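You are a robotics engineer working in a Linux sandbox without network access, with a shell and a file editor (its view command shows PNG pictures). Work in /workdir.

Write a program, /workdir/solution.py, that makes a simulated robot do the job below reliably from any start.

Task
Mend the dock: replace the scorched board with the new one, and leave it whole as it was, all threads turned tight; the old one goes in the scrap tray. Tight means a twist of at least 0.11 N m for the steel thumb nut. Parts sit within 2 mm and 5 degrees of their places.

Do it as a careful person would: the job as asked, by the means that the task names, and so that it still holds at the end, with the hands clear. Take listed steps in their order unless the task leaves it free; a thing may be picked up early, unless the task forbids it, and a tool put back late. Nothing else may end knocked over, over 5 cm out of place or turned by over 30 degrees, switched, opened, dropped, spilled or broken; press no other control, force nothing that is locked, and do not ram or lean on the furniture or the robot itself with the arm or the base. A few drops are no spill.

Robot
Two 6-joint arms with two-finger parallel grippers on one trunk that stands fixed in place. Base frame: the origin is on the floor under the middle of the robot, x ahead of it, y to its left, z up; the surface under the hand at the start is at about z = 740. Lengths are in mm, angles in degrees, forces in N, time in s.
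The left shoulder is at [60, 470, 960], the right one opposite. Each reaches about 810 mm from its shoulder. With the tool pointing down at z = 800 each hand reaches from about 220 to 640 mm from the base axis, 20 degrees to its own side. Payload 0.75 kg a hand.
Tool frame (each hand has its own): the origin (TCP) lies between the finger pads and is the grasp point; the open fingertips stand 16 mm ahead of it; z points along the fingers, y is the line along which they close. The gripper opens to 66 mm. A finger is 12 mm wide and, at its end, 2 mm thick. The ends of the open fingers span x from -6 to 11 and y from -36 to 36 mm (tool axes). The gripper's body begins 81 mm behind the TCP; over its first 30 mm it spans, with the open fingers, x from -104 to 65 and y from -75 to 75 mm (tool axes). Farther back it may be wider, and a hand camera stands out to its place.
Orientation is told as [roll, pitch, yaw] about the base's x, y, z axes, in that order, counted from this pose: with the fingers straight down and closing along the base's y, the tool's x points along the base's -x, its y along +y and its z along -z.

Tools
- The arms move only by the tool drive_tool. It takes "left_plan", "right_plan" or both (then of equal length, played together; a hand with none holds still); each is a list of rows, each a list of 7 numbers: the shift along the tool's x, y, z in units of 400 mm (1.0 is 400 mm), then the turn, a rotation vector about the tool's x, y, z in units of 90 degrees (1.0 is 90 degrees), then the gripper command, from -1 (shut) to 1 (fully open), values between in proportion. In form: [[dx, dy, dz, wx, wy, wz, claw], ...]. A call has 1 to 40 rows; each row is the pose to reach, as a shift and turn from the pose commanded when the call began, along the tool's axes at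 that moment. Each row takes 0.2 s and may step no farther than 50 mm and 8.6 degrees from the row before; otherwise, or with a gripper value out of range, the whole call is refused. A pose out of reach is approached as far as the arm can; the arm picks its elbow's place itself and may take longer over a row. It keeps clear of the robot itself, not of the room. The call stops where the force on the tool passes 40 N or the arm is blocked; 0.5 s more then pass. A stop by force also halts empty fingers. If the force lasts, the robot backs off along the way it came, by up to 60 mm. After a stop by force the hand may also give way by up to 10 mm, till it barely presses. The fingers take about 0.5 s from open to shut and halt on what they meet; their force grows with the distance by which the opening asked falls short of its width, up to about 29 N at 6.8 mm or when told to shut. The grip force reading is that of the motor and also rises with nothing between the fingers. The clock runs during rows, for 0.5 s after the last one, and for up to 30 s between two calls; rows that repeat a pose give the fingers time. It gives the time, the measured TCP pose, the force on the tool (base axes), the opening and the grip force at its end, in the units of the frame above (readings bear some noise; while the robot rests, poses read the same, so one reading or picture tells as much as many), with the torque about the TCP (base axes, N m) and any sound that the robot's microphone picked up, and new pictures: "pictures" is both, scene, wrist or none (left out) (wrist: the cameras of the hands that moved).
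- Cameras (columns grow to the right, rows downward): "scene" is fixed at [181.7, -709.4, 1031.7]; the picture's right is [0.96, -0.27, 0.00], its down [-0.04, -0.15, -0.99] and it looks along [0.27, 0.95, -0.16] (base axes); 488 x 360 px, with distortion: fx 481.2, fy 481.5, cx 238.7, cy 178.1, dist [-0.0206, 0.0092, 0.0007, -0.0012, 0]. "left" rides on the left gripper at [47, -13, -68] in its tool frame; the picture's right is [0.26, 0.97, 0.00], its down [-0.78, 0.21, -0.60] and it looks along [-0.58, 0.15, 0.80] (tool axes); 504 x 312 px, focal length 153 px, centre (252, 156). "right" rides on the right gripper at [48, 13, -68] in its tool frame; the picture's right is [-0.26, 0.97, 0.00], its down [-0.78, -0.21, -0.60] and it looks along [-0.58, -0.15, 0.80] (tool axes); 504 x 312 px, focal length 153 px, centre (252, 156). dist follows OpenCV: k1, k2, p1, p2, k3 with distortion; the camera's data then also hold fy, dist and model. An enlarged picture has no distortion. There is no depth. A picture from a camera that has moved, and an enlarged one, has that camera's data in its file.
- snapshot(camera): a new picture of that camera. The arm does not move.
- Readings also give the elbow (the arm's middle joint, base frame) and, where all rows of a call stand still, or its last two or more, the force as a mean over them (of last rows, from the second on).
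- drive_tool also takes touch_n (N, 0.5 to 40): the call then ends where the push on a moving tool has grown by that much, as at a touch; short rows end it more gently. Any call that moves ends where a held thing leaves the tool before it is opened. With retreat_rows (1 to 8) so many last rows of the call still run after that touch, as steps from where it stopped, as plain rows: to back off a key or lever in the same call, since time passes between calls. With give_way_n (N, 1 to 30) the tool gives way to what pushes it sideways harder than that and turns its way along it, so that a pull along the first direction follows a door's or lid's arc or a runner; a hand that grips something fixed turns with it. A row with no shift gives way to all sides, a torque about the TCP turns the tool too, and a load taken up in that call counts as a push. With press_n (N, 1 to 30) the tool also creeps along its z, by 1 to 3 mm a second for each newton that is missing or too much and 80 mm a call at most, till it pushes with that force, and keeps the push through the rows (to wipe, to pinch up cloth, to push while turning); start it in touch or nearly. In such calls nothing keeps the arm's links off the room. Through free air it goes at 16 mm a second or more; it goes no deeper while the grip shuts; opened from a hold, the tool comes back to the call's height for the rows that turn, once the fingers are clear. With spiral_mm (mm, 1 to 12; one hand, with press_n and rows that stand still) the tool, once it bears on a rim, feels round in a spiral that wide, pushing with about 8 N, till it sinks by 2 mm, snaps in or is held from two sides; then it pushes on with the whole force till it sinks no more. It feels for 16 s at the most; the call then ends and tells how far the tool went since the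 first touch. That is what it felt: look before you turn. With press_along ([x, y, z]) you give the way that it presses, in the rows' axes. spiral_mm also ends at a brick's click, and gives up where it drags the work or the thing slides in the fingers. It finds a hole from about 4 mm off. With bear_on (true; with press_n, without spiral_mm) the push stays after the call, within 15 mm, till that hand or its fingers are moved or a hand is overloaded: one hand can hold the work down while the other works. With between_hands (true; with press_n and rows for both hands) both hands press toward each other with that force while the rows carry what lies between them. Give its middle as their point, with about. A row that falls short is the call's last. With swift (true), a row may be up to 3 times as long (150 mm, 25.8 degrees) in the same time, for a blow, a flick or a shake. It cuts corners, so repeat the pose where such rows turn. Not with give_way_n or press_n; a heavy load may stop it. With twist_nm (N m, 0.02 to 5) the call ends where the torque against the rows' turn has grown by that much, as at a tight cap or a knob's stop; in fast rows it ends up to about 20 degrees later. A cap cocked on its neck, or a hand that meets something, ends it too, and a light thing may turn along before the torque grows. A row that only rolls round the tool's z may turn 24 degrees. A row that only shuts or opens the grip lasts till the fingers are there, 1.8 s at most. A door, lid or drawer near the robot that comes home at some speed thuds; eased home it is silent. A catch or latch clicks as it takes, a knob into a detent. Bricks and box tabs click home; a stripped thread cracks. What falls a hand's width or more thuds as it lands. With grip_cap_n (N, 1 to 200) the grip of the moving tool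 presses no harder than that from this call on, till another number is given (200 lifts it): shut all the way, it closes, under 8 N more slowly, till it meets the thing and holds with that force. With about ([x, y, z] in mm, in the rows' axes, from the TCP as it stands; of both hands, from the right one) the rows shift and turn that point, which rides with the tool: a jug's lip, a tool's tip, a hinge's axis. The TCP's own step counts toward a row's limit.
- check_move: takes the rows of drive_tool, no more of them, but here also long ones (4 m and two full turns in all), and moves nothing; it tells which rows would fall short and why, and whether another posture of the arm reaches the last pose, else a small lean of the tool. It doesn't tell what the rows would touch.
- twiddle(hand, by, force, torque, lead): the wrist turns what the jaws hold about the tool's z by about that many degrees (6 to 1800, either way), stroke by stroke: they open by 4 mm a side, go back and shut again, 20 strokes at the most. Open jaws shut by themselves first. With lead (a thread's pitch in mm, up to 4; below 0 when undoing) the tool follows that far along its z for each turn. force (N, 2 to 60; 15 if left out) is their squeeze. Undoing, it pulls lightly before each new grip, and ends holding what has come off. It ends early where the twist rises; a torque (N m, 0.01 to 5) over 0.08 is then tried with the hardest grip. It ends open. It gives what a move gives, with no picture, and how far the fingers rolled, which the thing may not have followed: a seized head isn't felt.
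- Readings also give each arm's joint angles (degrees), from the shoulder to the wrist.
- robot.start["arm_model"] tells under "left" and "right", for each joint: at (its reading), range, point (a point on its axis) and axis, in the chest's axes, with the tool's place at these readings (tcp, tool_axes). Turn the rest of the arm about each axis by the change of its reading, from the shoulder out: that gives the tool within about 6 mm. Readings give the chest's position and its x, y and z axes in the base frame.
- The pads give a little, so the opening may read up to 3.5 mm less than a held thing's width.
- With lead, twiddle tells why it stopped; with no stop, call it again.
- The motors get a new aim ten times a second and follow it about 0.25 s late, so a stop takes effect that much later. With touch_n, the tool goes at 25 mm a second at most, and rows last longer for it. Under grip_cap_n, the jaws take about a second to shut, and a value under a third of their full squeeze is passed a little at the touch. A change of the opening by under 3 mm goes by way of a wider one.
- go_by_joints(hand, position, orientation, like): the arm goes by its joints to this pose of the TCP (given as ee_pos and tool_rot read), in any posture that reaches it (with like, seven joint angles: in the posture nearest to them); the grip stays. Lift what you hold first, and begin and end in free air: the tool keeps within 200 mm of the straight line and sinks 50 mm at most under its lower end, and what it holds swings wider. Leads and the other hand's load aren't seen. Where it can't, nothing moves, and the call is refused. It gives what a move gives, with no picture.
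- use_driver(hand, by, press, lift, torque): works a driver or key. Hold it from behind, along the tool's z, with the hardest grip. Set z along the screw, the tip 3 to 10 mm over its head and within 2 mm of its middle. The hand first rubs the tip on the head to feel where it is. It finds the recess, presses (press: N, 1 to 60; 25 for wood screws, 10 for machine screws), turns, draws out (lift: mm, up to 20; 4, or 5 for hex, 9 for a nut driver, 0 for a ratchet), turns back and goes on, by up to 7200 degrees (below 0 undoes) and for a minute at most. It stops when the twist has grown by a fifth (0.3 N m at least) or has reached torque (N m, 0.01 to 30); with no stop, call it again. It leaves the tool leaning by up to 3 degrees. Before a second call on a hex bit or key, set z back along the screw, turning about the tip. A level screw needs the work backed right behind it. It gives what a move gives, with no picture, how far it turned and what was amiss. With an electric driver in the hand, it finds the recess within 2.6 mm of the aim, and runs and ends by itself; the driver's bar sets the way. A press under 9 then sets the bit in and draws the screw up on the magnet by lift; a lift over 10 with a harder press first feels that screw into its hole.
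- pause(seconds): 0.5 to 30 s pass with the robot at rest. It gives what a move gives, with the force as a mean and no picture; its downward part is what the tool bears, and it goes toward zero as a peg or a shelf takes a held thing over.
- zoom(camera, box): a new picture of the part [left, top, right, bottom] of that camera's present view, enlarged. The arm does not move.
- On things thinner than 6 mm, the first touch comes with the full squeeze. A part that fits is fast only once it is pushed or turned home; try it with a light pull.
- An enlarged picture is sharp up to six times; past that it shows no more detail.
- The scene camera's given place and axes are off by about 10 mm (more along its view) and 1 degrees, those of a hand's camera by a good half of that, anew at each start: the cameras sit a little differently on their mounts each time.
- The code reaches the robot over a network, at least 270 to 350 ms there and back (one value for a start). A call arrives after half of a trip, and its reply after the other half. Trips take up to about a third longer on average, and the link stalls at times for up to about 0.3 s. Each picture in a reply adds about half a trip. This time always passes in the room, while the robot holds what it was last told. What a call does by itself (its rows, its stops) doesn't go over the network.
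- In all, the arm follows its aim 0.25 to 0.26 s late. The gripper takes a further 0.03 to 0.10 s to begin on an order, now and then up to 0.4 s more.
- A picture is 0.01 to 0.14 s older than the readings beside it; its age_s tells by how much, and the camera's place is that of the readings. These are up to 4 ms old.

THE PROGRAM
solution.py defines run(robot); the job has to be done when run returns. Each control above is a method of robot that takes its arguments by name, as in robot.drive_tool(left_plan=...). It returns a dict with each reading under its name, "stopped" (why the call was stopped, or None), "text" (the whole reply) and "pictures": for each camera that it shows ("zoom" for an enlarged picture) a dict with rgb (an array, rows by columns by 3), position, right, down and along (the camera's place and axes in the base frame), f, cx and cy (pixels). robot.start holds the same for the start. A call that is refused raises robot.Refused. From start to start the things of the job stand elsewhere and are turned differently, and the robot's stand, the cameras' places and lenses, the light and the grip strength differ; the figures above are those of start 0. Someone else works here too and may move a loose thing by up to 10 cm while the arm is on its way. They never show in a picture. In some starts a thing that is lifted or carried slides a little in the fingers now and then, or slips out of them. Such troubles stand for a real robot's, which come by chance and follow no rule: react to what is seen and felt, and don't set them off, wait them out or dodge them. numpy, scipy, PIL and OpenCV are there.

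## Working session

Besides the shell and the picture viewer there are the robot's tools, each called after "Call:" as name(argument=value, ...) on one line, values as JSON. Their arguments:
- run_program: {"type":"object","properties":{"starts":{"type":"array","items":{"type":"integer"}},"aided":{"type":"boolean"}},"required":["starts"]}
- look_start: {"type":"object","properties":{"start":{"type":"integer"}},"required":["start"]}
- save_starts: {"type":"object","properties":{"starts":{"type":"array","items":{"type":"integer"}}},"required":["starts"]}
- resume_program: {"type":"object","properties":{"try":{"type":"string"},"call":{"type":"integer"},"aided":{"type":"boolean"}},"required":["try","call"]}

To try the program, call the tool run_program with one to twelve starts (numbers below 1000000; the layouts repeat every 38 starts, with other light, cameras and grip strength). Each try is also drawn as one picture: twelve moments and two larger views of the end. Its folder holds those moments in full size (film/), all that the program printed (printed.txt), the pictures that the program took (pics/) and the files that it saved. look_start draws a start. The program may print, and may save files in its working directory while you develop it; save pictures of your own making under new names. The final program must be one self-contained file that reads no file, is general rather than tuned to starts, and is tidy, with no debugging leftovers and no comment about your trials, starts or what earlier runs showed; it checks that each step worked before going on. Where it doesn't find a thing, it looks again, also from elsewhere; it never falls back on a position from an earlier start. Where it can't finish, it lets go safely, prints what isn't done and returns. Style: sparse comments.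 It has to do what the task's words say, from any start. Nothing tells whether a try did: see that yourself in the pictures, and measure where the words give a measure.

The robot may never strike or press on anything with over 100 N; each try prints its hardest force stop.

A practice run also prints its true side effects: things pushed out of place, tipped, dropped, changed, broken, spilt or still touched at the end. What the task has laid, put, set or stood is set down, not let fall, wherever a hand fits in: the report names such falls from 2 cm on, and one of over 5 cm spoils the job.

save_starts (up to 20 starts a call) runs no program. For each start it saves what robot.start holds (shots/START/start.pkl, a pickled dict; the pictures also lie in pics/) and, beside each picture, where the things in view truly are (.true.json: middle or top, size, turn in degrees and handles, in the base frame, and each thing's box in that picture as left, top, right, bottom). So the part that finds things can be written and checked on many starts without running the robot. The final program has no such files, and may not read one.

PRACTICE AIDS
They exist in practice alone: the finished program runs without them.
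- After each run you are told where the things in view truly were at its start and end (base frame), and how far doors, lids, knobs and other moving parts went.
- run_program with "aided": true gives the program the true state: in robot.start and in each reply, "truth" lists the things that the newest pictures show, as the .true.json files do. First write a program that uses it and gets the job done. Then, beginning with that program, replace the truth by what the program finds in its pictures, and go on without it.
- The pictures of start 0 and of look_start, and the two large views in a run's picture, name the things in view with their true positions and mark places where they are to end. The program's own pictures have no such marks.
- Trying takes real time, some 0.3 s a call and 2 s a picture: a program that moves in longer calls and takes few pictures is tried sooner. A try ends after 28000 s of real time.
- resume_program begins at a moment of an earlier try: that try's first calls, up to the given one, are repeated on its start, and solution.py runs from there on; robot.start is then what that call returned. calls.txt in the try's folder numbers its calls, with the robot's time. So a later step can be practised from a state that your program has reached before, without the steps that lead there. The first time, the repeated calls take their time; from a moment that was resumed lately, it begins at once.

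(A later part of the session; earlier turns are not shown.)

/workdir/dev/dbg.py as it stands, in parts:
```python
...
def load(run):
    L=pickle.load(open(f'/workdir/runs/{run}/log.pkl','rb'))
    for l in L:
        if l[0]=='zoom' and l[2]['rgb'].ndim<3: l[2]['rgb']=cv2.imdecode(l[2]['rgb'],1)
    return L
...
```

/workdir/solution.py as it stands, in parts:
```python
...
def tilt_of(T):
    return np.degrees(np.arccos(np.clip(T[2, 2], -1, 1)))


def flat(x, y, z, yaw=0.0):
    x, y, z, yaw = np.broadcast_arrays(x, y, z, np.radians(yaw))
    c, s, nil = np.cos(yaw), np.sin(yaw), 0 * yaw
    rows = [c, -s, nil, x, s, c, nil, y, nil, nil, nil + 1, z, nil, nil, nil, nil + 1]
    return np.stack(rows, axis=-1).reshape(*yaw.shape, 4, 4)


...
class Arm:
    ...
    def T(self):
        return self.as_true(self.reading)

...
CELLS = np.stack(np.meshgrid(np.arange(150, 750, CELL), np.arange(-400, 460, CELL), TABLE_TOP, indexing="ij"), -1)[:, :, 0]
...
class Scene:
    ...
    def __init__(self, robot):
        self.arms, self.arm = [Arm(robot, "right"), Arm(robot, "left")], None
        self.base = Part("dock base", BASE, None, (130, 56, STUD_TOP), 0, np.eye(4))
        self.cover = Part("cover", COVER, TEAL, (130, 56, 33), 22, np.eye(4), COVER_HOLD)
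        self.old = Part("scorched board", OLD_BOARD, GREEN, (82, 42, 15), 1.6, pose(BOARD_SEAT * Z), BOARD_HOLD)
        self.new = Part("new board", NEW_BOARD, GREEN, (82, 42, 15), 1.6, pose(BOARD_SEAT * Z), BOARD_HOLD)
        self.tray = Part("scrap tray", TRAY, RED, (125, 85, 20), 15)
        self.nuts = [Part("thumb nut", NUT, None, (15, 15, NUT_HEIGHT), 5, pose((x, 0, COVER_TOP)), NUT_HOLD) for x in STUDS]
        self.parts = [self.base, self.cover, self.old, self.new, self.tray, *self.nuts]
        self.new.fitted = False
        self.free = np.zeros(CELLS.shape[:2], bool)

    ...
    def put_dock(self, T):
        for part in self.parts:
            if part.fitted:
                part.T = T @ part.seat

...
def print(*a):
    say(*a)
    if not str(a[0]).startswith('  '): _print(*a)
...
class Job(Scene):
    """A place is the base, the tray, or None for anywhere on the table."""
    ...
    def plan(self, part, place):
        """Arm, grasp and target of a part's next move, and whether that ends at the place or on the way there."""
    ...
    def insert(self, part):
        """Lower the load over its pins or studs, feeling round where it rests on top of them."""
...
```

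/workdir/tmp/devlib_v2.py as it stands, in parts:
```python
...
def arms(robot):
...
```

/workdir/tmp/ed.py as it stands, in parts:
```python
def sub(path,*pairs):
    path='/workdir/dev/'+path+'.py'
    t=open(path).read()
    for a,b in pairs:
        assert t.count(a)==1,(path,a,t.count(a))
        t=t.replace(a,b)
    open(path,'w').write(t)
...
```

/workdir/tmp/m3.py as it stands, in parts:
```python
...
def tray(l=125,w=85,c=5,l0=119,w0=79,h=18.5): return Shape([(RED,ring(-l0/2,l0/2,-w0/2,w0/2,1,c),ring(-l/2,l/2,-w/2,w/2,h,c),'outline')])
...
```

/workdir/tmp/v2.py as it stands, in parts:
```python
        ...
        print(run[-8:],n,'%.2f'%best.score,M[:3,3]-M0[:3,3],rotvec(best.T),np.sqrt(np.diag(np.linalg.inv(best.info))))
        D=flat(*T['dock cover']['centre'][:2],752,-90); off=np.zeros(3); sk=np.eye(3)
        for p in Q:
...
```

```bash
cd /workdir/dev; grep -h "torque" ../runs/023_start3/printed.txt | cut -c1-300 | head -3; cat > ../tmp/p1.py <<'E'
import sys,pickle,json,glob,time; sys.path.insert(0,'/workdir')
import solution as S
from solution import *
S.print=lambda *a: out.append(' '.join(str(x) for x in a[1:]))
class R:
    Refused=Exception
for s in (map(int,sys.argv[1:]) if len(sys.argv)>1 else range(38)):
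    r=R(); r.start=pickle.load(open(f'/workdir/shots/{s}/start.pkl','rb'))
    th={}
    for f in glob.glob(f'/workdir/shots/{s}/pics/*.true.json'):
        for t in json.load(open(f))['things']:
            if 'centre' in t: th[t['name']]=t
    j=Job(r); j.arm=j.arms[1]; c=th['dock cover']['centre']
    j.put_dock(flat(*c[:2],752,-90))
    j.new.T=flat(*th['new board']['centre'][:2],740,th['new board']['yaw']); j.tray.T=flat(*th['scrap tray']['centre'][:2],740,th['scrap tray']['yaw'])
    j.free=(CELLS[...,0]>c[0]-195)&(CELLS[...,0]<c[0]+140)&(CELLS[...,1]<c[1]+210)&(CELLS[...,1]>c[1]-300)
    t0=time.time(); line=''
    for part,place in [(j.nuts[0],None),(j.nuts[1],None),(j.cover,None),(j.old,j.tray),(j.new,j.base),(j.cover,j.base),(j.nuts[1],j.base),(j.nuts[0],j.base)]:
        for k in range(4):
            out=[]
            try: arm,g,T,there=j.plan(part,place)
            except Failure as e: line+=' FAIL'; break
            j.arm=arm; part.T=T; part.fitted=there and place is j.base
            line+=' %s%s%.0f/%s'%('| ' if k==0 else '',arm.name[0].upper(),180-tilt_of(g),out[0].split('cost ')[1][:3])+('(%d,%d)'%tuple(T[:2,3]-c[:2]) if not(place and there) else '')
            if there: break
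    print(s,'%.1fs'%(time.time()-t0),line)
E
cd ../tmp; python3 p1.py
```

```text
  [460] 738.8 l [379.6 199.8 784.7] err [ 0.4  0.1 -0.5] [ -0.1  -0.1 -24.9] F [ 0.9 -1.2  5.5] Tz -0.02 q7 5.0 gap 12.6 33.2 stopped in row 10 (left hand): the torque grew by the amount asked; the commanded pose is now the measured one
  [462] 742.6 l [379.5 199.6 784.6] err [ 0.3 -0.1 -0.6] [-0.2 -0.1 -1.7] F [ 1.2 -1.6  4.1] Tz -0.11 q7 28.2 gap 13.5 33.4 stopped in row 5 (left hand): the torque grew by the amount asked; the commanded pose is now the measured one
  [464] 748.2 l [379.  199.9 784.5] err [-0.2  0.2 -0.7] [ -0.2  -0.  -25.8] F [ 1.8 -0.5  5. ] Tz -0.07 q7 4.0 gap 12.6 32.9 stopped in row 10 (left hand): the torque grew by the amount asked; the commanded pose is now the measured one
0 0.2s  | L4/1.8(-102,35) | L0/1.3(-102,115) | L8/2.0(-118,-93) | L4/1.2 | R12/2.4 | L8/1.6 | L0/0.9 | L4/1.6
1 0.2s  | L6/2.5(-106,1) | L2/1.5(-138,-79) | L20/4.5(-106,-191) | L12/2.3 | L8/1.7 | L20/3.1 | L2/1.1 | L6/2.2
2 0.2s  | L6/2.6(-104,35) | L0/1.3(-104,115) | R20/4.3(-24,-205) | L20/3.9 | L4/2.4 | R20/3.2 | L0/1.2 | L6/2.3
3 0.2s  | L0/1.2(-102,111) | L0/1.3(-102,-97) | L8/3.0(-70,-193) | L0/1.2 | L0/1.2 | L8/1.9 | L0/0.9 | L0/0.8
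4 0.2s  | L4/1.6(-104,33) | L0/1.3(-104,113) | L0/3.2(-136,-79) | L16/3.7 | L12/3.0 | L0/1.2 | L0/0.9 | L4/1.4
5 0.3s  | L6/2.5(-122,113) | L2/1.9(-58,161) | L8/6.4(54,161) | L8/1.7 | R0/6.5(-122,-159) L16/2.6 | L8/1.6 | L2/1.0 | L6/2.1
6 0.2s  | L6/2.6(-104,35) | L0/1.3(-104,115) | L12/2.4(-120,-93) | L16/3.0 | R20/3.4 | L12/2.0 | L0/1.0 | L6/2.3
7 0.2s  | L0/1.2(-102,-33) | L0/1.1(-86,143) | L0/1.7(-118,-161) | L8/1.9 | L0/1.2 | L0/1.2 | L0/0.7 | L0/0.9
8 0.2s  | R2/1.8(-106,-41) | R14/4.3(-42,-169) | R12/4.9(-58,-233) | R16/3.1 | R12/2.1 | R12/2.0 | R14/3.8 | R2/1.3
9 0.2s  | R2/1.8(-106,-41) | R14/4.2(-106,-121) | R12/2.8(-42,-201) FAIL | R8/2.5 | R12/1.9 | R14/3.8 | R2/1.3
10 0.2s  | L2/1.3(-102,33) | L0/1.2(-102,113) | L0/2.7(-134,-79) | L8/1.9 | L16/2.7 | L0/1.1 | L0/0.8 | L2/1.0
11 0.2s  | R0/1.5(-104,-105) | R6/2.6(-56,-169) | R4/3.7(-136,-201) | L24/4.4 | R4/1.8 | R4/1.3 | R6/2.1 | R0/0.9
12 0.2s  | L4/1.6(-104,33) | L0/1.3(-104,113) | L16/3.3(-120,-191) | L4/1.5 | L0/1.4 | L16/2.5 | L0/0.9 | L4/1.4
13 0.2s  | L0/1.3(-104,127) | L0/1.4(-104,-113) | L12/4.1(-120,-209) | L0/1.3 | L0/1.2 | L12/1.7 | L0/1.0 | L0/0.9
14 0.2s  | L4/1.7(-104,-31) | L0/1.3(-88,145) | L12/2.6(-120,-159) | L4/1.6 | L0/1.4 | L12/1.9 | L0/0.9 | L4/1.4
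15 0.3s  | R2/1.8(-104,-43) | L4/1.9(-104,37) | R12/2.7(-104,-187) | L16/2.7 | L28/8.8(-104,149) L12/2.3 | R12/2.2 | L4/1.6 | R2/1.5
16 0.2s  | L2/1.3(-102,33) | L0/1.2(-102,-47) | L12/2.3(-118,-175) | L0/1.3 | L0/1.0 | L12/1.7 | L0/0.9 | L2/1.0
17 0.2s  | R2/2.0(-8,-203) | L4/2.3(-72,149) | R12/5.2(-104,-235) | R12/2.0 | R12/2.1 | R12/1.9 | L4/1.5 | R2/1.5
18 0.2s  | L4/1.7(-104,65) | L0/1.3(-88,145) | L16/3.0(-88,-175) | L16/3.7 | L0/1.4 | L16/2.3 | L0/0.9 | L4/1.4
19 0.2s  | L14/4.9(-60,161) | L4/2.6(4,161) | L16/5.3(-140,-127) | L12/2.5 FAIL | L16/2.9 | L4/1.6 | L14/4.0
20 0.2s  | L6/2.7(-104,115) | L4/1.9(-136,-93) | R20/4.3(-24,-205) | L8/2.2 | L8/1.6 | R20/3.2 | L4/1.7 | L6/2.3
21 0.2s  | L6/2.5(-106,97) | L2/1.9(-74,161) | L16/3.9(-106,-175) | L8/1.5 | L8/1.5 | L16/2.7 | L2/1.0 | L6/2.1
22 0.2s  | R0/1.5(-104,-41) | R6/2.5(-104,39) | R4/3.1(8,-201) | L24/4.8 | R4/1.5 | R4/1.4 | R6/2.3 | R0/1.0
23 0.2s  | L2/1.3(-102,33) | L0/1.2(-102,113) | L0/2.9(-134,-79) | L4/1.6 | L16/2.2 | L0/1.1 | L0/0.8 | L2/1.0
24 0.2s  | L0/1.1(-102,31) | L0/1.1(-102,-49) | L4/1.8(-118,-177) | L0/1.2 | L0/1.0 | L4/1.2 | L0/0.9 | L0/0.9
25 0.2s  | L6/2.6(-104,35) | L0/1.3(-104,115) | L8/3.7(-120,-61) | L12/2.0 | R20/3.3 | L8/1.7 | L0/1.0 | L6/2.3
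26 0.2s  | L4/1.8(-102,19) | L2/1.4(-102,-61) | R12/3.1(-102,-189) | L4/1.5 | L0/1.3 | R12/2.3 | L2/1.3 | L4/1.6
27 0.2s  | L0/1.1(-102,31) | L0/1.1(-118,111) | L0/2.5(-134,-81) | L0/1.0 | L12/1.8 | L0/1.1 | L0/0.7 | L0/0.9
28 0.3s  | L6/2.5(-106,33) | L2/1.4(-106,113) | L8/3.6(-122,-63) | L12/2.5 | R0/7.8(-154,-175) L16/2.6 | L8/1.5 | L2/1.0 | L6/2.2
29 0.3s  | L4/1.6(-104,33) | L0/1.3(-104,113) | L4/1.9(-120,-95) | L4/1.3 | R8/8.8(-24,-175) L20/3.3 | L4/1.3 | L0/0.9 | L4/1.4
30 0.2s  | L4/1.6(-104,33) | L0/1.3(-104,113) | L0/4.0(-8,161) | L8/1.7 | L0/1.5 | L0/1.2 | L0/0.9 | L4/1.4
31 0.2s  | R14/4.4(-74,-157) | L4/1.9(-106,51) | L12/4.8(-106,147) | L16/3.0 | L4/3.5 | L12/2.2 | L4/1.4 | R14/4.0
32 0.2s  | L2/1.3(-102,17) | L0/1.2(-102,-63) | L8/3.4(-134,-175) | L0/1.1 | L12/2.4 | L8/1.7 | L0/0.9 | L2/1.0
33 0.2s  | L0/1.1(-102,31) | L0/1.1(-102,111) | L16/4.8(10,-193) | L0/1.2 | L0/1.2 | L16/2.4 | L0/0.7 | L0/0.9
34 0.3s  | R12/4.2(-10,-173) | L4/1.9(-106,35) | L12/4.4(-106,131) | L20/4.4 | R0/6.8(-122,-77) L16/2.5 | L12/2.3 | L4/1.4 | R12/3.7
35 0.2s  | R12/4.1(-106,-125) | L4/2.7(-10,147) | R32/6.2(-10,-205) | L12/2.2 | L12/2.6 | R32/5.1 | L4/1.6 | R12/3.7
36 0.2s  | L0/1.2(-100,33) | L0/1.1(-100,113) | L0/2.2(-116,-95) | L0/1.1 | R16/2.8 | L0/1.3 | L0/0.7 | L0/0.9
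37 0.2s  | R0/1.5(-104,-41) | R6/2.5(-104,-121) | R8/2.2(-120,87) | L20/3.8 | R4/1.7 | R8/1.6 | R6/2.1 | R0/1.0
```

Call:
run_program(starts=[0,9], aided=true)

```text
start 0: the program crashed; ended at 363 s after 213 calls; force stops 0; side effects: dock cover is still touched; picture: runs/025_start0/film.png
truly, at the start (base frame, mm): new board middle [465.0, -90.0, 748.0], turned -156.0 degrees; dock cover middle [380.0, 45.0, 768.0], turned -90.0 degrees; steel thumb nut middle [380.0, 100.0, 784.0], turned -90.0 degrees; steel thumb nut middle [380.0, -5.0, 784.0], turned -90.0 degrees; scrap tray top [405.0, 204.0, 744.0], turned 13.0 degrees; scrap tray middle [405.0, 204.0, 750.0], turned 13.0 degrees; dock base middle [380.0, 45.0, 766.0], turned -90.0 degrees; dock leaflet middle [655.0, -64.0, 873.0], turned -95.0 degrees; middle frame middle [490.0, -480.0, 751.0], turned -92.0 degrees
truly, at the end (base frame, mm): new board middle [465.0, -90.0, 748.0], turned -156.0 degrees; dock cover middle [200.0, -103.0, 848.0], turned -89.0 degrees; steel thumb nut middle [264.0, 173.0, 745.0], turned 71.0 degrees; steel thumb nut middle [263.0, 93.0, 745.0], turned 75.0 degrees; scorched board middle [379.0, 45.0, 765.0], turned -90.0 degrees; scrap tray top [405.0, 204.0, 744.0], turned 13.0 degrees; dock base middle [380.0, 45.0, 766.0], turned -90.0 degrees; scrap tray middle [405.0, 204.0, 750.0], turned 13.0 degrees
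Trying again: the right arm fell short (None).
Traceback (most recent call last):
  File "solution.py", line 1432, in run
    step()
    ~~~~^^
  File "solution.py", line 1417, in <lambda>
    ("lift off the cover", lambda: self.bring(self.cover, None)),
                                   ~~~~~~~~~~^^^^^^^^^^^^^^^^^^
  File "solution.py", line 1335, in bring
    if self.put(part, place):
       ~~~~~~~~^^^^^^^^^^^^^
  File "solution.py", line 1317, in put
    if there and place is self.tray or self.is_bare(part, T):
                                       ~~~~~~~~~~~~^^^^^^^^^
  File "solution.py", line 1234, in is_bare
    self.travel(arm.vantage(points, self.aloft(T @ inv(arm.held))))
    ~~~~~~~~~~~^^^^^^^^^^^^^^^^^^^^^^^^^^^^^^^^^^^^^^^^^^^^^^^^^^^^
  File "solution.py", line 868, in travel
    self.arm.move(self.aloft(T), 20 if self.arm.load else 40, opening)
    ~~~~~~~~~~~~~^^^^^^^^^^^^^^^^^^^^^^^^^^^^^^^^^^^^^^^^^^^^^^^^^^^^^
  File "solution.py", line 657, in move
    self.follow([(T, step)], opening)
    ~~~~~~~~~~~^^^^^^^^^^^^^^^^^^^^^^
  File "solution.py", line 654, in follow
    self.play(plan)
    ~~~~~~~~~^^^^^^
  File "solution.py", line 643, in play
    raise Failure(f"the {self.name} arm fell short ({self.reply['stopped']})")
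<run_path>.Failure: the right arm fell short (None)

start 9: the program crashed; ended at 211 s after 126 calls; force stops 0; side effects: none; picture: runs/025_start9/film.png
truly, at the start (base frame, mm): new board middle [320.0, 12.0, 748.0], turned 143.0 degrees; dock cover middle [480.0, -55.0, 768.0], turned -90.0 degrees; steel thumb nut middle [480.0, 0.0, 784.0], turned -90.0 degrees; steel thumb nut middle [480.0, -105.0, 784.0], turned -90.0 degrees; scrap tray top [609.0, 37.0, 744.0], turned -77.0 degrees; dock base middle [480.0, -55.0, 766.0], turned -90.0 degrees; scrap tray middle [609.0, 37.0, 750.0], turned -77.0 degrees
truly, at the end (base frame, mm): new board middle [320.0, 12.0, 748.0], turned 143.0 degrees; dock cover middle [481.0, -55.0, 768.0], turned -90.0 degrees; steel thumb nut middle [481.0, 0.0, 784.0], turned -90.0 degrees; steel thumb nut middle [373.0, -96.0, 745.0], turned 96.0 degrees; scrap tray top [609.0, 37.0, 744.0], turned -77.0 degrees; dock base middle [481.0, -55.0, 766.0], turned -90.0 degrees; scrap tray middle [609.0, 37.0, 750.0], turned -77.0 degrees
Traceback (most recent call last):
  File "solution.py", line 1432, in run
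    step()
    ~~~~^^
  File "solution.py", line 1415, in <lambda>
    ("take off the first thumb nut", lambda: self.bring(first, None)),
                                             ~~~~~~~~~~^^^^^^^^^^^^^
  File "solution.py", line 1335, in bring
    if self.put(part, place):
       ~~~~~~~~^^^^^^^^^^^^^
  File "solution.py", line 1318, in put
    self.set_down(part, T)
    ~~~~~~~~~~~~~^^^^^^^^^
  File "solution.py", line 1261, in set_down
    self.sight(part, FINE, ROUGH)
    ~~~~~~~~~~^^^^^^^^^^^^^^^^^^^
  File "solution.py", line 898, in sight
    self.find(part)
    ~~~~~~~~~^^^^^^
  File "solution.py", line 961, in find
    if part.T is not None and any(self.spot(part, view) for view in self.views_near(part.T)):
                              ~~~^^^^^^^^^^^^^^^^^^^^^^^^^^^^^^^^^^^^^^^^^^^^^^^^^^^^^^^^^^^
  File "solution.py", line 961, in <genexpr>
    if part.T is not None and any(self.spot(part, view) for view in self.views_near(part.T)):
                                  ~~~~~~~~~^^^^^^^^^^^^
  File "solution.py", line 914, in spot
    for middle, length, width, yaw in view.patches(part.colour, z + part.outline):
                                      ~~~~~~~~~~~~^^^^^^^^^^^^^^^^^^^^^^^^^^^^^^^
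  File "solution.py", line 222, in patches
    mask = cv2.morphologyEx((self.colour[colour] > 0.4).astype(np.uint8), cv2.MORPH_CLOSE, np.ones((5, 5)))
                             ~~~~~~~~~~~^^^^^^^^
TypeError: list indices must be integers or slices, not NoneType
```

```bash
cd /workdir; sed -n '/STEP take off the first/,/STEP take off the second/p' runs/025_start0/trace.txt | grep -v TRUE | cut -c1-150; grep -E "TRUE" runs/025_start0/trace.txt | grep -o "ste([^)]*)" | tr '\n' ' ' | cut -c1-1500
```

```text
STEP take off the first thumb nut
    plan thumb nut left cost 1.9 lean 4 [262.  96. 740.] 0 True
  [48] 61.1 l (358.6 2.0 832.5) e(-1.2 4.7 -3.5) (0.4 0.1 -0.1) F(-3.5 5.9 1.6) Tz -0.02 q7 0.4 gap 20.6
    <49> FITTED_COVER 0.99 0.98 at (378.6 48.6 752.0) -91.1 tilt 0.3 moved (0.7 -0.2 0.0) (-0.1 -0.3 -2.4)
  [50] 63.0 l (377.4 1.7 816.3) e(-0.8 4.3 -3.2) (0.3 0.3 0.0) F(-5.2 7.2 0.2) Tz -0.01 q7 -1.3 gap 20.6
  [51] 64.2 l (379.5 -0.7 809.7) e(1.3 1.9 0.2) (-0.1 0.0 -0.1) F(0.7 -1.7 1.0) Tz 0.01 q7 -1.4 gap 20.6
    <52> FITTED_COVER 0.98 0.97 at (378.3 49.6 751.9) -91.1 tilt 0.1 moved (0.2 0.8 -0.1) (0.0 0.1 0.0)
    <53> NUT 0.99 0.97 at (377.8 -0.9 778.4) -91.1 tilt 0.0 moved (0.3 -0.4 -0.6) (0.0 0.0 0.0)
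  [54] 66.8 l (378.7 0.2 802.6) e(-0.0 2.5 -1.9) (0.2 0.2 -0.2) F(-2.3 4.1 1.4) Tz -0.07 q7 -1.5 gap 20.6
  [55] 68.0 l (379.5 -1.6 799.8) e(0.7 0.7 -0.7) (-0.1 -0.0 -0.2) F(-2.5 1.9 1.5) Tz -0.01 q7 -1.5 gap 20.6
    <56> NUT 0.95 0.92 at (377.9 -0.9 778.9) -91.1 tilt 0.0 moved (0.1 -0.1 -0.1) (0.0 0.0 0.0)
  [57] 69.7 l (379.6 -1.6 799.1) e(0.7 0.7 -0.4) (-0.2 -0.1 -0.2) F(-1.4 2.4 1.0) Tz -0.02 q7 -1.4 gap 20.6
  [58] 71.4 l (380.3 -3.2 790.6) e(1.5 -0.8 1.1) (-0.4 -0.2 -0.2) F(0.2 -0.7 1.9) Tz -0.05 q7 -1.4 gap 20.6
  [59] 72.7 l (379.3 -2.8 786.2) e(0.5 -0.4 0.7) (-0.4 -0.2 0.3) F(1.5 -0.8 1.7) Tz 0.01 q7 -0.9 gap 20.6
  [60] 73.9 l (378.4 -3.1 786.1) e(-0.5 -0.8 0.6) (-0.3 -0.3 0.8) F(-1.0 1.9 0.2) Tz 0.01 q7 -33.7 gap 20.6
  [61] 77.2 l (378.3 -2.8 786.0) e(-0.6 -0.5 0.5) (-0.3 -0.3 0.3) F(-3.5 4.8 -0.8) Tz -0.04 q7 32.8 gap 13.0
  [63] 79.6 l (378.6 -3.3 786.9) e(-0.2 -0.9 1.4) (-0.4 -0.2 0.7) F(-2.5 2.8 -0.1) Tz 0.01 q7 -33.8 gap 21.0
  [64] 82.8 l (378.1 -2.6 787.4) e(-0.7 -0.3 1.9) (-0.2 -0.2 0.1) F(-1.9 4.4 0.1) Tz -0.04 q7 32.6 gap 13.8
  [66] 86.9 l (377.1 -2.6 785.4) e(-0.9 -1.6 0.0) (-0.3 -0.0 0.5) F(4.9 -7.8 -2.5) Tz -0.02 q7 -158.1 gap 20.6
  [67] 87.9 l (377.2 -2.1 784.8) e(-0.8 -1.0 -0.6) (-0.3 -0.2 0.1) F(3.5 -4.8 0.0) Tz 0.01 q7 -158.5 gap 20.6
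  [68] 89.0 l (377.1 -2.0 784.6) e(-0.9 -1.0 -0.8) (-0.3 -0.2 -0.0) F(2.4 -3.6 0.0) Tz -0.01 q7 -158.6 gap 20.6
  [69] 90.0 l (377.2 -2.0 784.6) e(-0.8 -1.0 -0.8) (-0.3 -0.2 -0.0) F(3.4 -3.7 0.9) Tz 0.01 q7 -158.6 gap 20.6
  [70] 91.1 l (377.3 -1.3 784.5) e(-0.7 -0.2 -0.9) (-0.1 -0.1 -0.1) F(-0.6 1.4 -1.6) Tz -0.01 q7 -158.7 gap 20.6
  [71] 96.0 l (377.0 -1.2 784.3) e(-1.1 -0.1 -1.1) (-0.1 -0.0 0.0) F(-0.3 0.2 0.9) Tz 0.01 q7 156.4 gap 13.4
  [73] 100.7 l (377.0 0.1 784.9) e(-1.0 1.2 -0.5) (0.1 0.0 0.2) F(-2.6 4.9 -1.1) Tz 0.01 q7 -158.5 gap 21.4
  [74] 101.8 l (377.1 -0.0 785.0) e(-0.9 1.1 -0.4) (0.1 0.0 0.0) F(-2.3 3.5 -0.9) Tz 0.01 q7 -158.6 gap 21.4
  [75] 102.8 l (377.3 -0.6 785.6) e(-0.8 0.5 0.2) (-0.0 0.0 -0.0) F(-1.9 4.0 -0.8) Tz -0.04 q7 -158.7 gap 21.4
  [76] 107.5 l (377.5 -2.3 785.2) e(-0.5 -1.2 -0.2) (-0.5 -0.2 -0.2) F(1.7 -2.2 0.3) Tz -0.03 q7 156.2 gap 13.4
  [78] 112.7 l (378.3 -2.3 785.3) e(0.2 -1.2 -0.1) (-0.4 -0.3 -0.0) F(-2.3 3.3 -0.3) Tz 0.02 q7 -158.6 gap 21.4
  [79] 113.9 l (377.9 -2.0 785.4) e(-0.1 -1.0 0.0) (-0.3 -0.3 -0.2) F(-2.1 3.0 -0.2) Tz -0.04 q7 -158.9 gap 21.4
  [80] 118.5 l (377.3 -2.1 784.9) e(-0.7 -1.0 -0.5) (-0.4 -0.2 -0.4) F(-2.7 3.5 -1.0) Tz -0.02 q7 155.9 gap 13.4
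  [82] 123.4 l (378.8 -1.3 785.0) e(0.7 -0.2 -0.4) (-0.4 -0.3 -0.0) F(1.7 -2.8 -0.9) Tz 0.0 q7 -158.7 gap 21.4
  [83] 128.1 l (377.8 -2.1 784.6) e(-0.2 -1.0 -0.8) (-0.6 -0.2 -0.0) F(0.5 -1.2 -0.7) Tz 0.02 q7 156.3 gap 13.4
  [85] 133.3 l (378.7 -0.3 785.8) e(0.7 0.8 0.4) (-0.2 -0.2 0.3) F(-1.8 4.1 -0.5) Tz -0.01 q7 -158.4 gap 21.4
  [86] 137.9 l (377.6 -2.9 786.2) e(-0.5 -1.8 0.8) (-0.4 -0.3 0.0) F(2.0 -3.3 0.8) Tz 0.0 q7 156.5 gap 13.4
  [88] 142.7 l (378.7 -1.6 785.7) e(0.7 -0.5 0.3) (-0.5 -0.3 -0.0) F(1.5 -1.4 0.4) Tz -0.01 q7 -158.8 gap 21.4
  [89] 147.5 l (377.7 -2.4 785.4) e(-0.3 -1.3 0.0) (-0.4 -0.3 -0.3) F(0.1 -1.9 -0.2) Tz -0.08 q7 156.2 gap 13.4
  [91] 152.1 l (378.6 -1.0 785.6) e(0.6 0.0 0.2) (-0.3 -0.3 -0.1) F(0.5 -1.9 0.9) Tz -0.07 q7 -158.8 gap 21.4
  [92] 156.8 l (377.6 -1.4 786.3) e(-0.4 -0.3 0.9) (-0.3 -0.2 0.0) F(-1.6 1.9 0.0) Tz 0.02 q7 156.3 gap 13.4
  [94] 160.0 l (378.4 -2.3 785.5) e(0.3 -1.2 0.1) (-0.6 -0.3 0.1) F(-0.2 1.0 -0.3) Tz 0.0 q7 -1.1 gap 21.4
  [95] 161.1 l (378.3 -1.9 785.5) e(0.2 -0.8 0.1) (-0.5 -0.3 -0.2) F(-0.5 0.8 -0.6) Tz 0.04 q7 -1.5 gap 21.4
    <96> FITTED_COVER 0.95 0.89 at (378.6 49.9 752.8) -90.7 tilt 0.0 moved (0.1 0.4 0.8) (0.0 0.0 0.4)
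    <97> NUT 0.84 0.76 at (378.5 -0.5 783.5) -90.7 tilt 0.0 moved (0.5 -0.4 -0.3) (-0.0 0.0 0.0)
    gauge 4.5
  [98] 164.2 l (379.0 -0.6 783.3) e(-1.1 2.2 -4.7) (0.1 0.0 -0.3) F(-4.3 6.6 1.0) Tz -0.01 q7 -1.5 gap 21.4
  [99] 165.3 l (379.3 -1.8 785.5) e(-0.8 1.1 -2.5) (0.1 -0.0 -0.3) F(-0.6 1.1 0.1) Tz -0.05 q7 -1.5 gap 21.4
  [100] 166.3 l (379.6 -2.5 786.1) e(-0.5 0.3 -1.9) (-0.1 -0.0 -0.1) F(-3.3 2.6 -0.2) Tz -0.08 q7 -1.3 gap 21.4
  [101] 167.8 l (379.1 -3.3 786.6) e(-1.0 -0.5 -1.4) (-0.2 0.0 -0.2) F(-1.6 0.5 0.1) Tz -0.01 q7 -1.4 gap 13.8
  [102] 168.8 l (379.0 -3.5 786.6) e(-0.5 0.1 -1.4) (-0.3 0.1 -0.2) F(-0.5 -0.5 0.7) Tz -0.02 q7 -1.4 gap 13.8
  [103] 170.7 l (378.9 -3.3 806.2) e(-0.7 0.3 -5.0) (-0.2 0.0 -0.1) F(1.1 -1.7 -3.9) Tz -0.01 q7 -1.1 gap 13.8
    <104> NUT 0.89 0.89 at (378.7 -0.8 803.5) -55.8 tilt 0.1 moved (1.3 0.4 0.5) (0.1 0.1 0.0)
    plan thumb nut left cost 0.7 lean 4 [262.  96. 740.] 0 True
  [105] 174.2 l (263.6 94.1 811.4) e(0.8 0.1 0.4) (-0.0 -0.1 -0.2) F(3.1 -5.3 -2.1) Tz -0.02 q7 -2.7 gap 13.8
    bare 49 0
  [107] 175.8 l (263.3 94.7 810.9) e(0.5 0.7 -0.1) (-0.0 -0.1 -0.2) F(2.8 -5.2 -2.0) Tz -0.03 q7 -2.7 gap 13.8
  [108] 178.3 l (263.3 94.0 769.1) e(0.5 -0.1 0.1) (-0.2 -0.2 -0.4) F(0.9 0.1 1.4) Tz 0.0 q7 -3.2 gap 13.8
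    <109> NUT 0.00 0.00 at (262.5 95.9 766.1) -61.9 tilt 0.3 moved (0.0 0.0 0.0) (0.0 0.0 0.0)
    <110> NUT 0.70 0.66 at (263.7 96.6 765.8) -61.9 tilt 0.7 moved (0.1 -0.1 -0.4) (-0.1 -0.3 0.0)
  [111] 181.0 l (262.1 94.2 761.5) e(-0.6 -0.0 0.2) (-0.3 -0.1 -0.1) F(0.1 0.3 1.9) Tz -0.03 q7 -3.3 gap 13.8
  [112] 182.5 l (262.2 94.0 753.1) e(-0.4 -0.2 -0.2) (-0.3 -0.1 -0.2) F(0.0 0.4 1.4) Tz -0.04 q7 -3.5 gap 13.8
  [113] 183.7 l (262.3 93.8 751.5) e(-0.3 -0.4 0.2) (-0.3 -0.1 -0.2) F(0.9 -0.1 1.3) Tz -0.03 q7 -3.6 gap 13.8
  [114] 185.0 l (262.1 94.1 748.9) e(-0.5 -0.1 -0.4) (-0.3 -0.1 -0.3) F(0.5 0.1 1.5) Tz -0.02 q7 -3.6 gap 13.8
  [115] 186.3 l (262.0 94.2 746.9) e(-0.6 -0.0 -0.4) (-0.3 -0.1 -0.3) F(0.0 -0.8 1.2) Tz -0.05 q7 -3.6 gap 13.8
  [116] 187.5 l (262.0 94.2 744.8) e(-0.6 -0.0 -0.5) (-0.3 -0.1 -0.3) F(1.0 -0.9 2.1) Tz -0.04 q7 -3.7 gap 13.8
  [117] 188.8 l (262.0 94.4 742.7) e(-0.6 0.2 -0.6) (-0.3 -0.1 -0.3) F(0.9 0.1 1.9) Tz -0.02 q7 -3.7 gap 13.8
  [118] 190.1 l (262.2 94.3 742.4) e(-0.5 0.1 1.1) (-0.3 -0.3 -0.3) F(-1.7 1.2 7.5) Tz -0.01 q7 -3.7 gap 13.8
    touch at -0.9
  [119] 191.1 l (261.7 94.9 743.4) e(-0.9 0.7 0.1) (-0.2 -0.1 -0.3) F(-1.4 2.6 -0.9) Tz 0.03 q7 -3.7 gap 13.8
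  [120] 192.6 l (261.6 94.7 743.2) e(-1.0 0.5 -0.1) (-0.1 -0.0 -0.3) F(0.7 0.8 -0.1) Tz 0.02 q7 -3.7 gap 25.8
  [121] 194.8 l (261.2 95.2 766.5) e(-1.4 1.0 -2.8) (-0.2 -0.1 -0.3) F(1.5 -2.4 -3.0) Tz 0.08 q7 -3.5 gap 25.8
    <122> NUT 0.75 0.70 at (261.7 97.2 740.0) -61.8 tilt 0.0 moved (0.2 1.2 0.0) (-0.0 -0.0 -0.0)
STATE 122 2 194.8
STEP take off the second thumb nut
ste(380 100 784;-90,0) ste(380 -5 784;-90,0) ste(379 100 784;-90,0) ste(379 -5 785;-44,0) ste(380 100 785;-90,0) ste(380 -5 785;23,0) ste(380 100 784;-90,0) ste(380 -5 785;-11,0) ste(380 100 784;-90,0) ste(380 -5 786;-56,0) ste(380 100 784;-90,0) ste(380 -5 787;-101,0) ste(380 100 784;-90,0) ste(380 -4 788;-146,0) ste(380 100 784;-90,0) ste(380 -5 788;170,0) ste(380 100 784;-90,0) ste(380 -5 789;125,0) ste(380 100 784;-90,0) ste(380 -4 791;80,4) ste(380 100 784;-90,0) ste(381 -5 789;81,0) ste(380 100 784;-90,0) ste(263 93 745;75,0) ste(380 100 785;-37,0) ste(263 93 745;75,0) ste(380 100 785;30,0) ste(263 93 745;75,0) ste(380 101 785;-14,0) ste(263 93 745;75,0) ste(380 100 786;-58,0) ste(263 93 745;75,0) ste(380 101 787;-94,0) ste(263 93 745;75,0) ste(380 101 788;-139,0) ste(263 93 745;75,0) ste(380 100 788;176,0) ste(263 93 745;75,0) ste(380 100 789;131,0) ste(263 93 745;75,0) ste(379 101 789;85,1) ste(263 93 745;75,0) ste(379 101 789;85,0) ste(263 93 745;75,0) ste(264 173 745;71,0) ste(263 93 745;75,0) 
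```

```bash
cd /workdir; tail -42 runs/025_start9/trace.txt | cut -c1-150; tail -4 runs/025_start0/trace.txt | cut -c1-400; grep -h "regist\|mount" runs/025_start*/trace.txt
```

```text
  [88] 144.8 r (481.0 -104.8 787.0) e(0.2 0.4 1.6) (0.3 -0.2 0.3) F(1.5 1.7 0.0) Tz 0.0 q7 157.7 gap 21.4
  [89] 149.3 r (479.9 -105.1 786.8) e(-0.8 0.1 1.4) (0.2 -0.1 -0.1) F(-3.9 -2.9 -0.3) Tz -0.03 q7 -156.8 gap 13.4
      TRUE new(320 12 748;143,0) cov(479 -55 769;-90,1) ste(479 0 785;-90,1) ste(479 -105 789;177,1) bas(479 -55 767;-90,1) scr(609 37 750;-77,0)
  [91] 154.2 r (480.2 -104.6 786.3) e(-0.6 0.6 0.9) (0.3 -0.2 0.3) F(1.2 0.5 0.8) Tz 0.02 q7 157.8 gap 21.4
  [92] 159.2 r (480.2 -105.1 785.4) e(-0.6 0.1 -0.0) (0.2 -0.2 -0.2) F(4.3 2.8 1.2) Tz -0.03 q7 -156.7 gap 13.4
      TRUE new(320 12 748;143,0) cov(479 -56 768;-90,0) ste(480 -1 784;-90,0) ste(479 -106 789;132,0) bas(479 -56 766;-90,0) scr(609 37 750;-77,0)
  [94] 164.1 r (480.7 -104.9 786.8) e(-0.1 0.3 1.4) (0.2 -0.2 -0.0) F(-3.3 -3.6 -0.2) Tz 0.04 q7 158.1 gap 21.4
  [95] 168.6 r (481.4 -104.6 787.0) e(0.6 0.6 1.6) (0.3 -0.3 -0.0) F(-1.7 -1.2 1.2) Tz 0.02 q7 -156.9 gap 13.4
      TRUE new(320 12 748;143,0) cov(481 -55 768;-90,0) ste(481 0 784;-90,0) ste(480 -105 790;87,6) bas(481 -55 766;-90,0) scr(609 37 750;-77,0)
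  [97] 172.2 r (481.9 -104.8 786.3) e(1.0 0.3 0.9) (0.2 -0.4 0.0) F(1.4 0.7 -0.1) Tz 0.01 q7 0.6 gap 21.4
    <98> FITTED_COVER 0.51 0.23 at (481.8 -55.1 752.2) -91.0 tilt 0.0 moved (0.3 -0.5 0.2) (0.0 0.0 0.1)
    <99> NUT 0.94 0.90 at (481.3 -105.0 783.9) -0.0 tilt 0.0 moved (0.6 0.3 0.1) (0.0 0.0 -0.0)
    gauge 4.9
      TRUE new(320 12 748;143,0) cov(481 -55 768;-90,0) ste(481 0 784;-90,0) ste(481 -105 789;87,0) bas(481 -55 766;-90,0) scr(609 37 750;-77,0)
  [100] 175.8 r (481.1 -105.3 781.9) e(-2.3 -2.1 -6.5) (-0.0 0.0 -0.5) F(-5.5 -3.8 1.3) Tz 0.01 q7 1.0 gap 21.4
  [101] 176.9 r (482.9 -104.1 785.4) e(-0.6 -0.9 -3.1) (-0.0 -0.1 -0.5) F(-2.5 -1.5 -1.2) Tz 0.0 q7 1.1 gap 21.4
  [102] 178.0 r (483.3 -102.5 786.4) e(-0.2 0.7 -2.1) (0.2 -0.1 -0.1) F(-2.2 -1.9 0.3) Tz 0.0 q7 0.6 gap 21.4
  [103] 179.5 r (483.7 -102.2 786.7) e(0.3 1.0 -1.7) (0.3 -0.4 0.0) F(1.7 0.5 0.9) Tz -0.01 q7 0.6 gap 13.6
  [104] 180.6 r (483.7 -102.1 786.8) e(-0.2 0.8 -1.6) (0.3 -0.4 0.0) F(-1.4 -1.2 0.3) Tz -0.02 q7 0.6 gap 13.6
  [105] 182.5 r (483.4 -102.7 804.3) e(-0.5 0.2 -6.6) (-0.0 -0.1 0.0) F(1.2 1.2 -3.7) Tz -0.02 q7 0.6 gap 13.6
    <106> NUT 0.89 0.88 at (481.5 -105.0 802.3) 40.9 tilt 0.7 moved (0.9 0.1 0.8) (-0.2 0.2 -0.0)
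    plan thumb nut right cost 0.8 lean 5 [374. -96. 740.] 0 True
  [107] 185.2 r (375.7 -94.3 812.9) e(-0.3 -0.9 2.0) (-0.1 0.1 -0.2) F(4.1 4.3 -2.5) Tz 0.02 q7 0.9 gap 13.6
    bare 49 0
  [109] 186.9 r (375.2 -94.8 812.8) e(-0.8 -1.4 1.9) (-0.1 0.1 -0.2) F(4.5 5.7 -2.6) Tz 0.02 q7 0.9 gap 13.6
  [110] 189.2 r (375.1 -94.2 769.4) e(-0.9 -0.8 0.5) (-0.1 0.1 -0.3) F(-0.5 -0.2 0.8) Tz -0.01 q7 1.2 gap 13.6
    <111> NUT 0.88 0.87 at (373.7 -97.4 766.3) 49.7 tilt 0.2 moved (0.6 -0.6 -0.2) (-0.1 -0.1 0.0)
  [112] 191.5 r (375.3 -92.9 761.5) e(-0.5 0.6 0.4) (0.3 -0.3 0.2) F(0.0 1.0 2.6) Tz 0.0 q7 0.6 gap 13.6
  [113] 192.9 r (374.5 -94.4 754.1) e(-1.3 -0.9 1.0) (-0.1 -0.0 -0.3) F(-1.0 -1.0 0.8) Tz 0.0 q7 1.1 gap 13.6
  [114] 194.3 r (374.6 -94.4 751.5) e(-1.2 -0.9 0.4) (-0.1 -0.0 -0.4) F(-0.8 -1.5 1.9) Tz -0.01 q7 1.2 gap 13.6
  [115] 195.6 r (374.5 -94.4 748.9) e(-1.4 -0.9 -0.2) (-0.0 -0.1 -0.4) F(-0.1 -0.8 1.9) Tz -0.03 q7 1.2 gap 13.6
  [116] 196.9 r (374.5 -94.4 746.4) e(-1.4 -0.9 -0.7) (-0.0 -0.1 -0.3) F(-0.6 -1.5 1.9) Tz -0.03 q7 1.2 gap 13.6
  [117] 198.3 r (374.8 -94.3 744.7) e(-1.1 -0.8 -0.4) (-0.0 -0.1 -0.4) F(-1.3 -2.2 2.0) Tz 0.0 q7 1.3 gap 13.6
  [118] 199.6 r (374.8 -94.3 742.8) e(-1.1 -0.8 -0.3) (-0.0 -0.1 -0.4) F(-0.7 -0.2 3.4) Tz -0.05 q7 1.3 gap 13.6
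  [119] 201.0 r (374.9 -94.2 742.8) e(-1.0 -0.7 1.7) (-0.0 -0.1 -0.4) F(-2.1 -3.7 8.4) Tz -0.01 q7 1.3 gap 13.6
    touch at -0.3
  [120] 202.1 r (375.0 -94.1 743.1) e(-0.9 -0.6 0.0) (0.0 -0.1 -0.3) F(-1.7 -1.3 2.7) Tz -0.03 q7 1.2 gap 13.6
  [121] 203.7 r (375.2 -93.4 743.3) e(-0.6 0.1 0.2) (0.1 -0.2 -0.3) F(-1.3 -1.3 -0.3) Tz 0.02 q7 1.2 gap 25.6
  [122] 206.0 r (374.8 -94.1 766.1) e(-1.1 -0.6 -3.0) (0.0 -0.1 -0.4) F(1.5 1.8 -3.7) Tz 0.0 q7 1.2 gap 25.6
    <123> NUT 0.57 0.48 at (373.4 -96.7 740.1) 49.6 tilt 0.0 moved (0.4 -0.0 0.1) (0.0 -0.0 0.0)
    <124> NUT 0.34 0.25 at (370.7 -99.4 739.1) 49.6 tilt 0.0 moved (-2.3 -2.7 -0.9) (-0.0 0.0 0.0)
  [125] 210.2 r (373.1 -96.5 812.8) e(-2.7 -3.0 -3.2) (-0.1 -0.0 -0.4) F(0.0 1.2 -2.4) Tz 0.0 q7 1.2 gap 25.6
    <212> COVER 0.97 0.96 at (376.8 45.2 803.9) -88.9 tilt 0.8 moved (-0.4 -0.4 -0.3) (-0.1 -0.1 -0.1)
    plan cover right cost 1.0 lean 13 [ 278. -144.  740.] -90 True
  [213] 362.6 r (196.4 -95.1 849.4) e(58.4 43.4 23.9) (3.9 -4.2 0.4) F(21.7 15.3 3.7) Tz 0.54 q7 -23.3 gap 55.5 right hand out of reach, approached as far as the arm can: row 16 (row 16: the arm would meet the robot's body; short by 14.0 mm and 0.0 degrees)
Trying again: the right arm fell short (None).
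    mount 1.0 0.9999998463089916 [ 0.45  4.49 -1.21] [ 0.35  0.15 -0.68]
    registered skew [-0.42  0.87 -0.  ] offset [ 0.    0.   -1.17]
    mount 0.9952153110047847 0.9833045684286271 [-6.75  5.54  6.92] [ 0.28 -0.49  0.28]
    registered skew [ 1.24 -1.14 -0.  ] offset [-2.85  3.66 -0.12]
    mount 0.9976470588235294 0.9942455545447622 [-7.62  3.37  4.  ] [ 0.15 -0.   -0.42]
    registered skew [ 0.88 -0.38  0.  ] offset [0.   0.   0.73]
    mount 0.9280898876404494 0.8556700562558165 [-2.88 -1.72  5.66] [ 0.9  -0.53  0.09]
    registered skew [-2.18  2.52 -0.  ] offset [ 5.59  8.5  -0.7 ]
```

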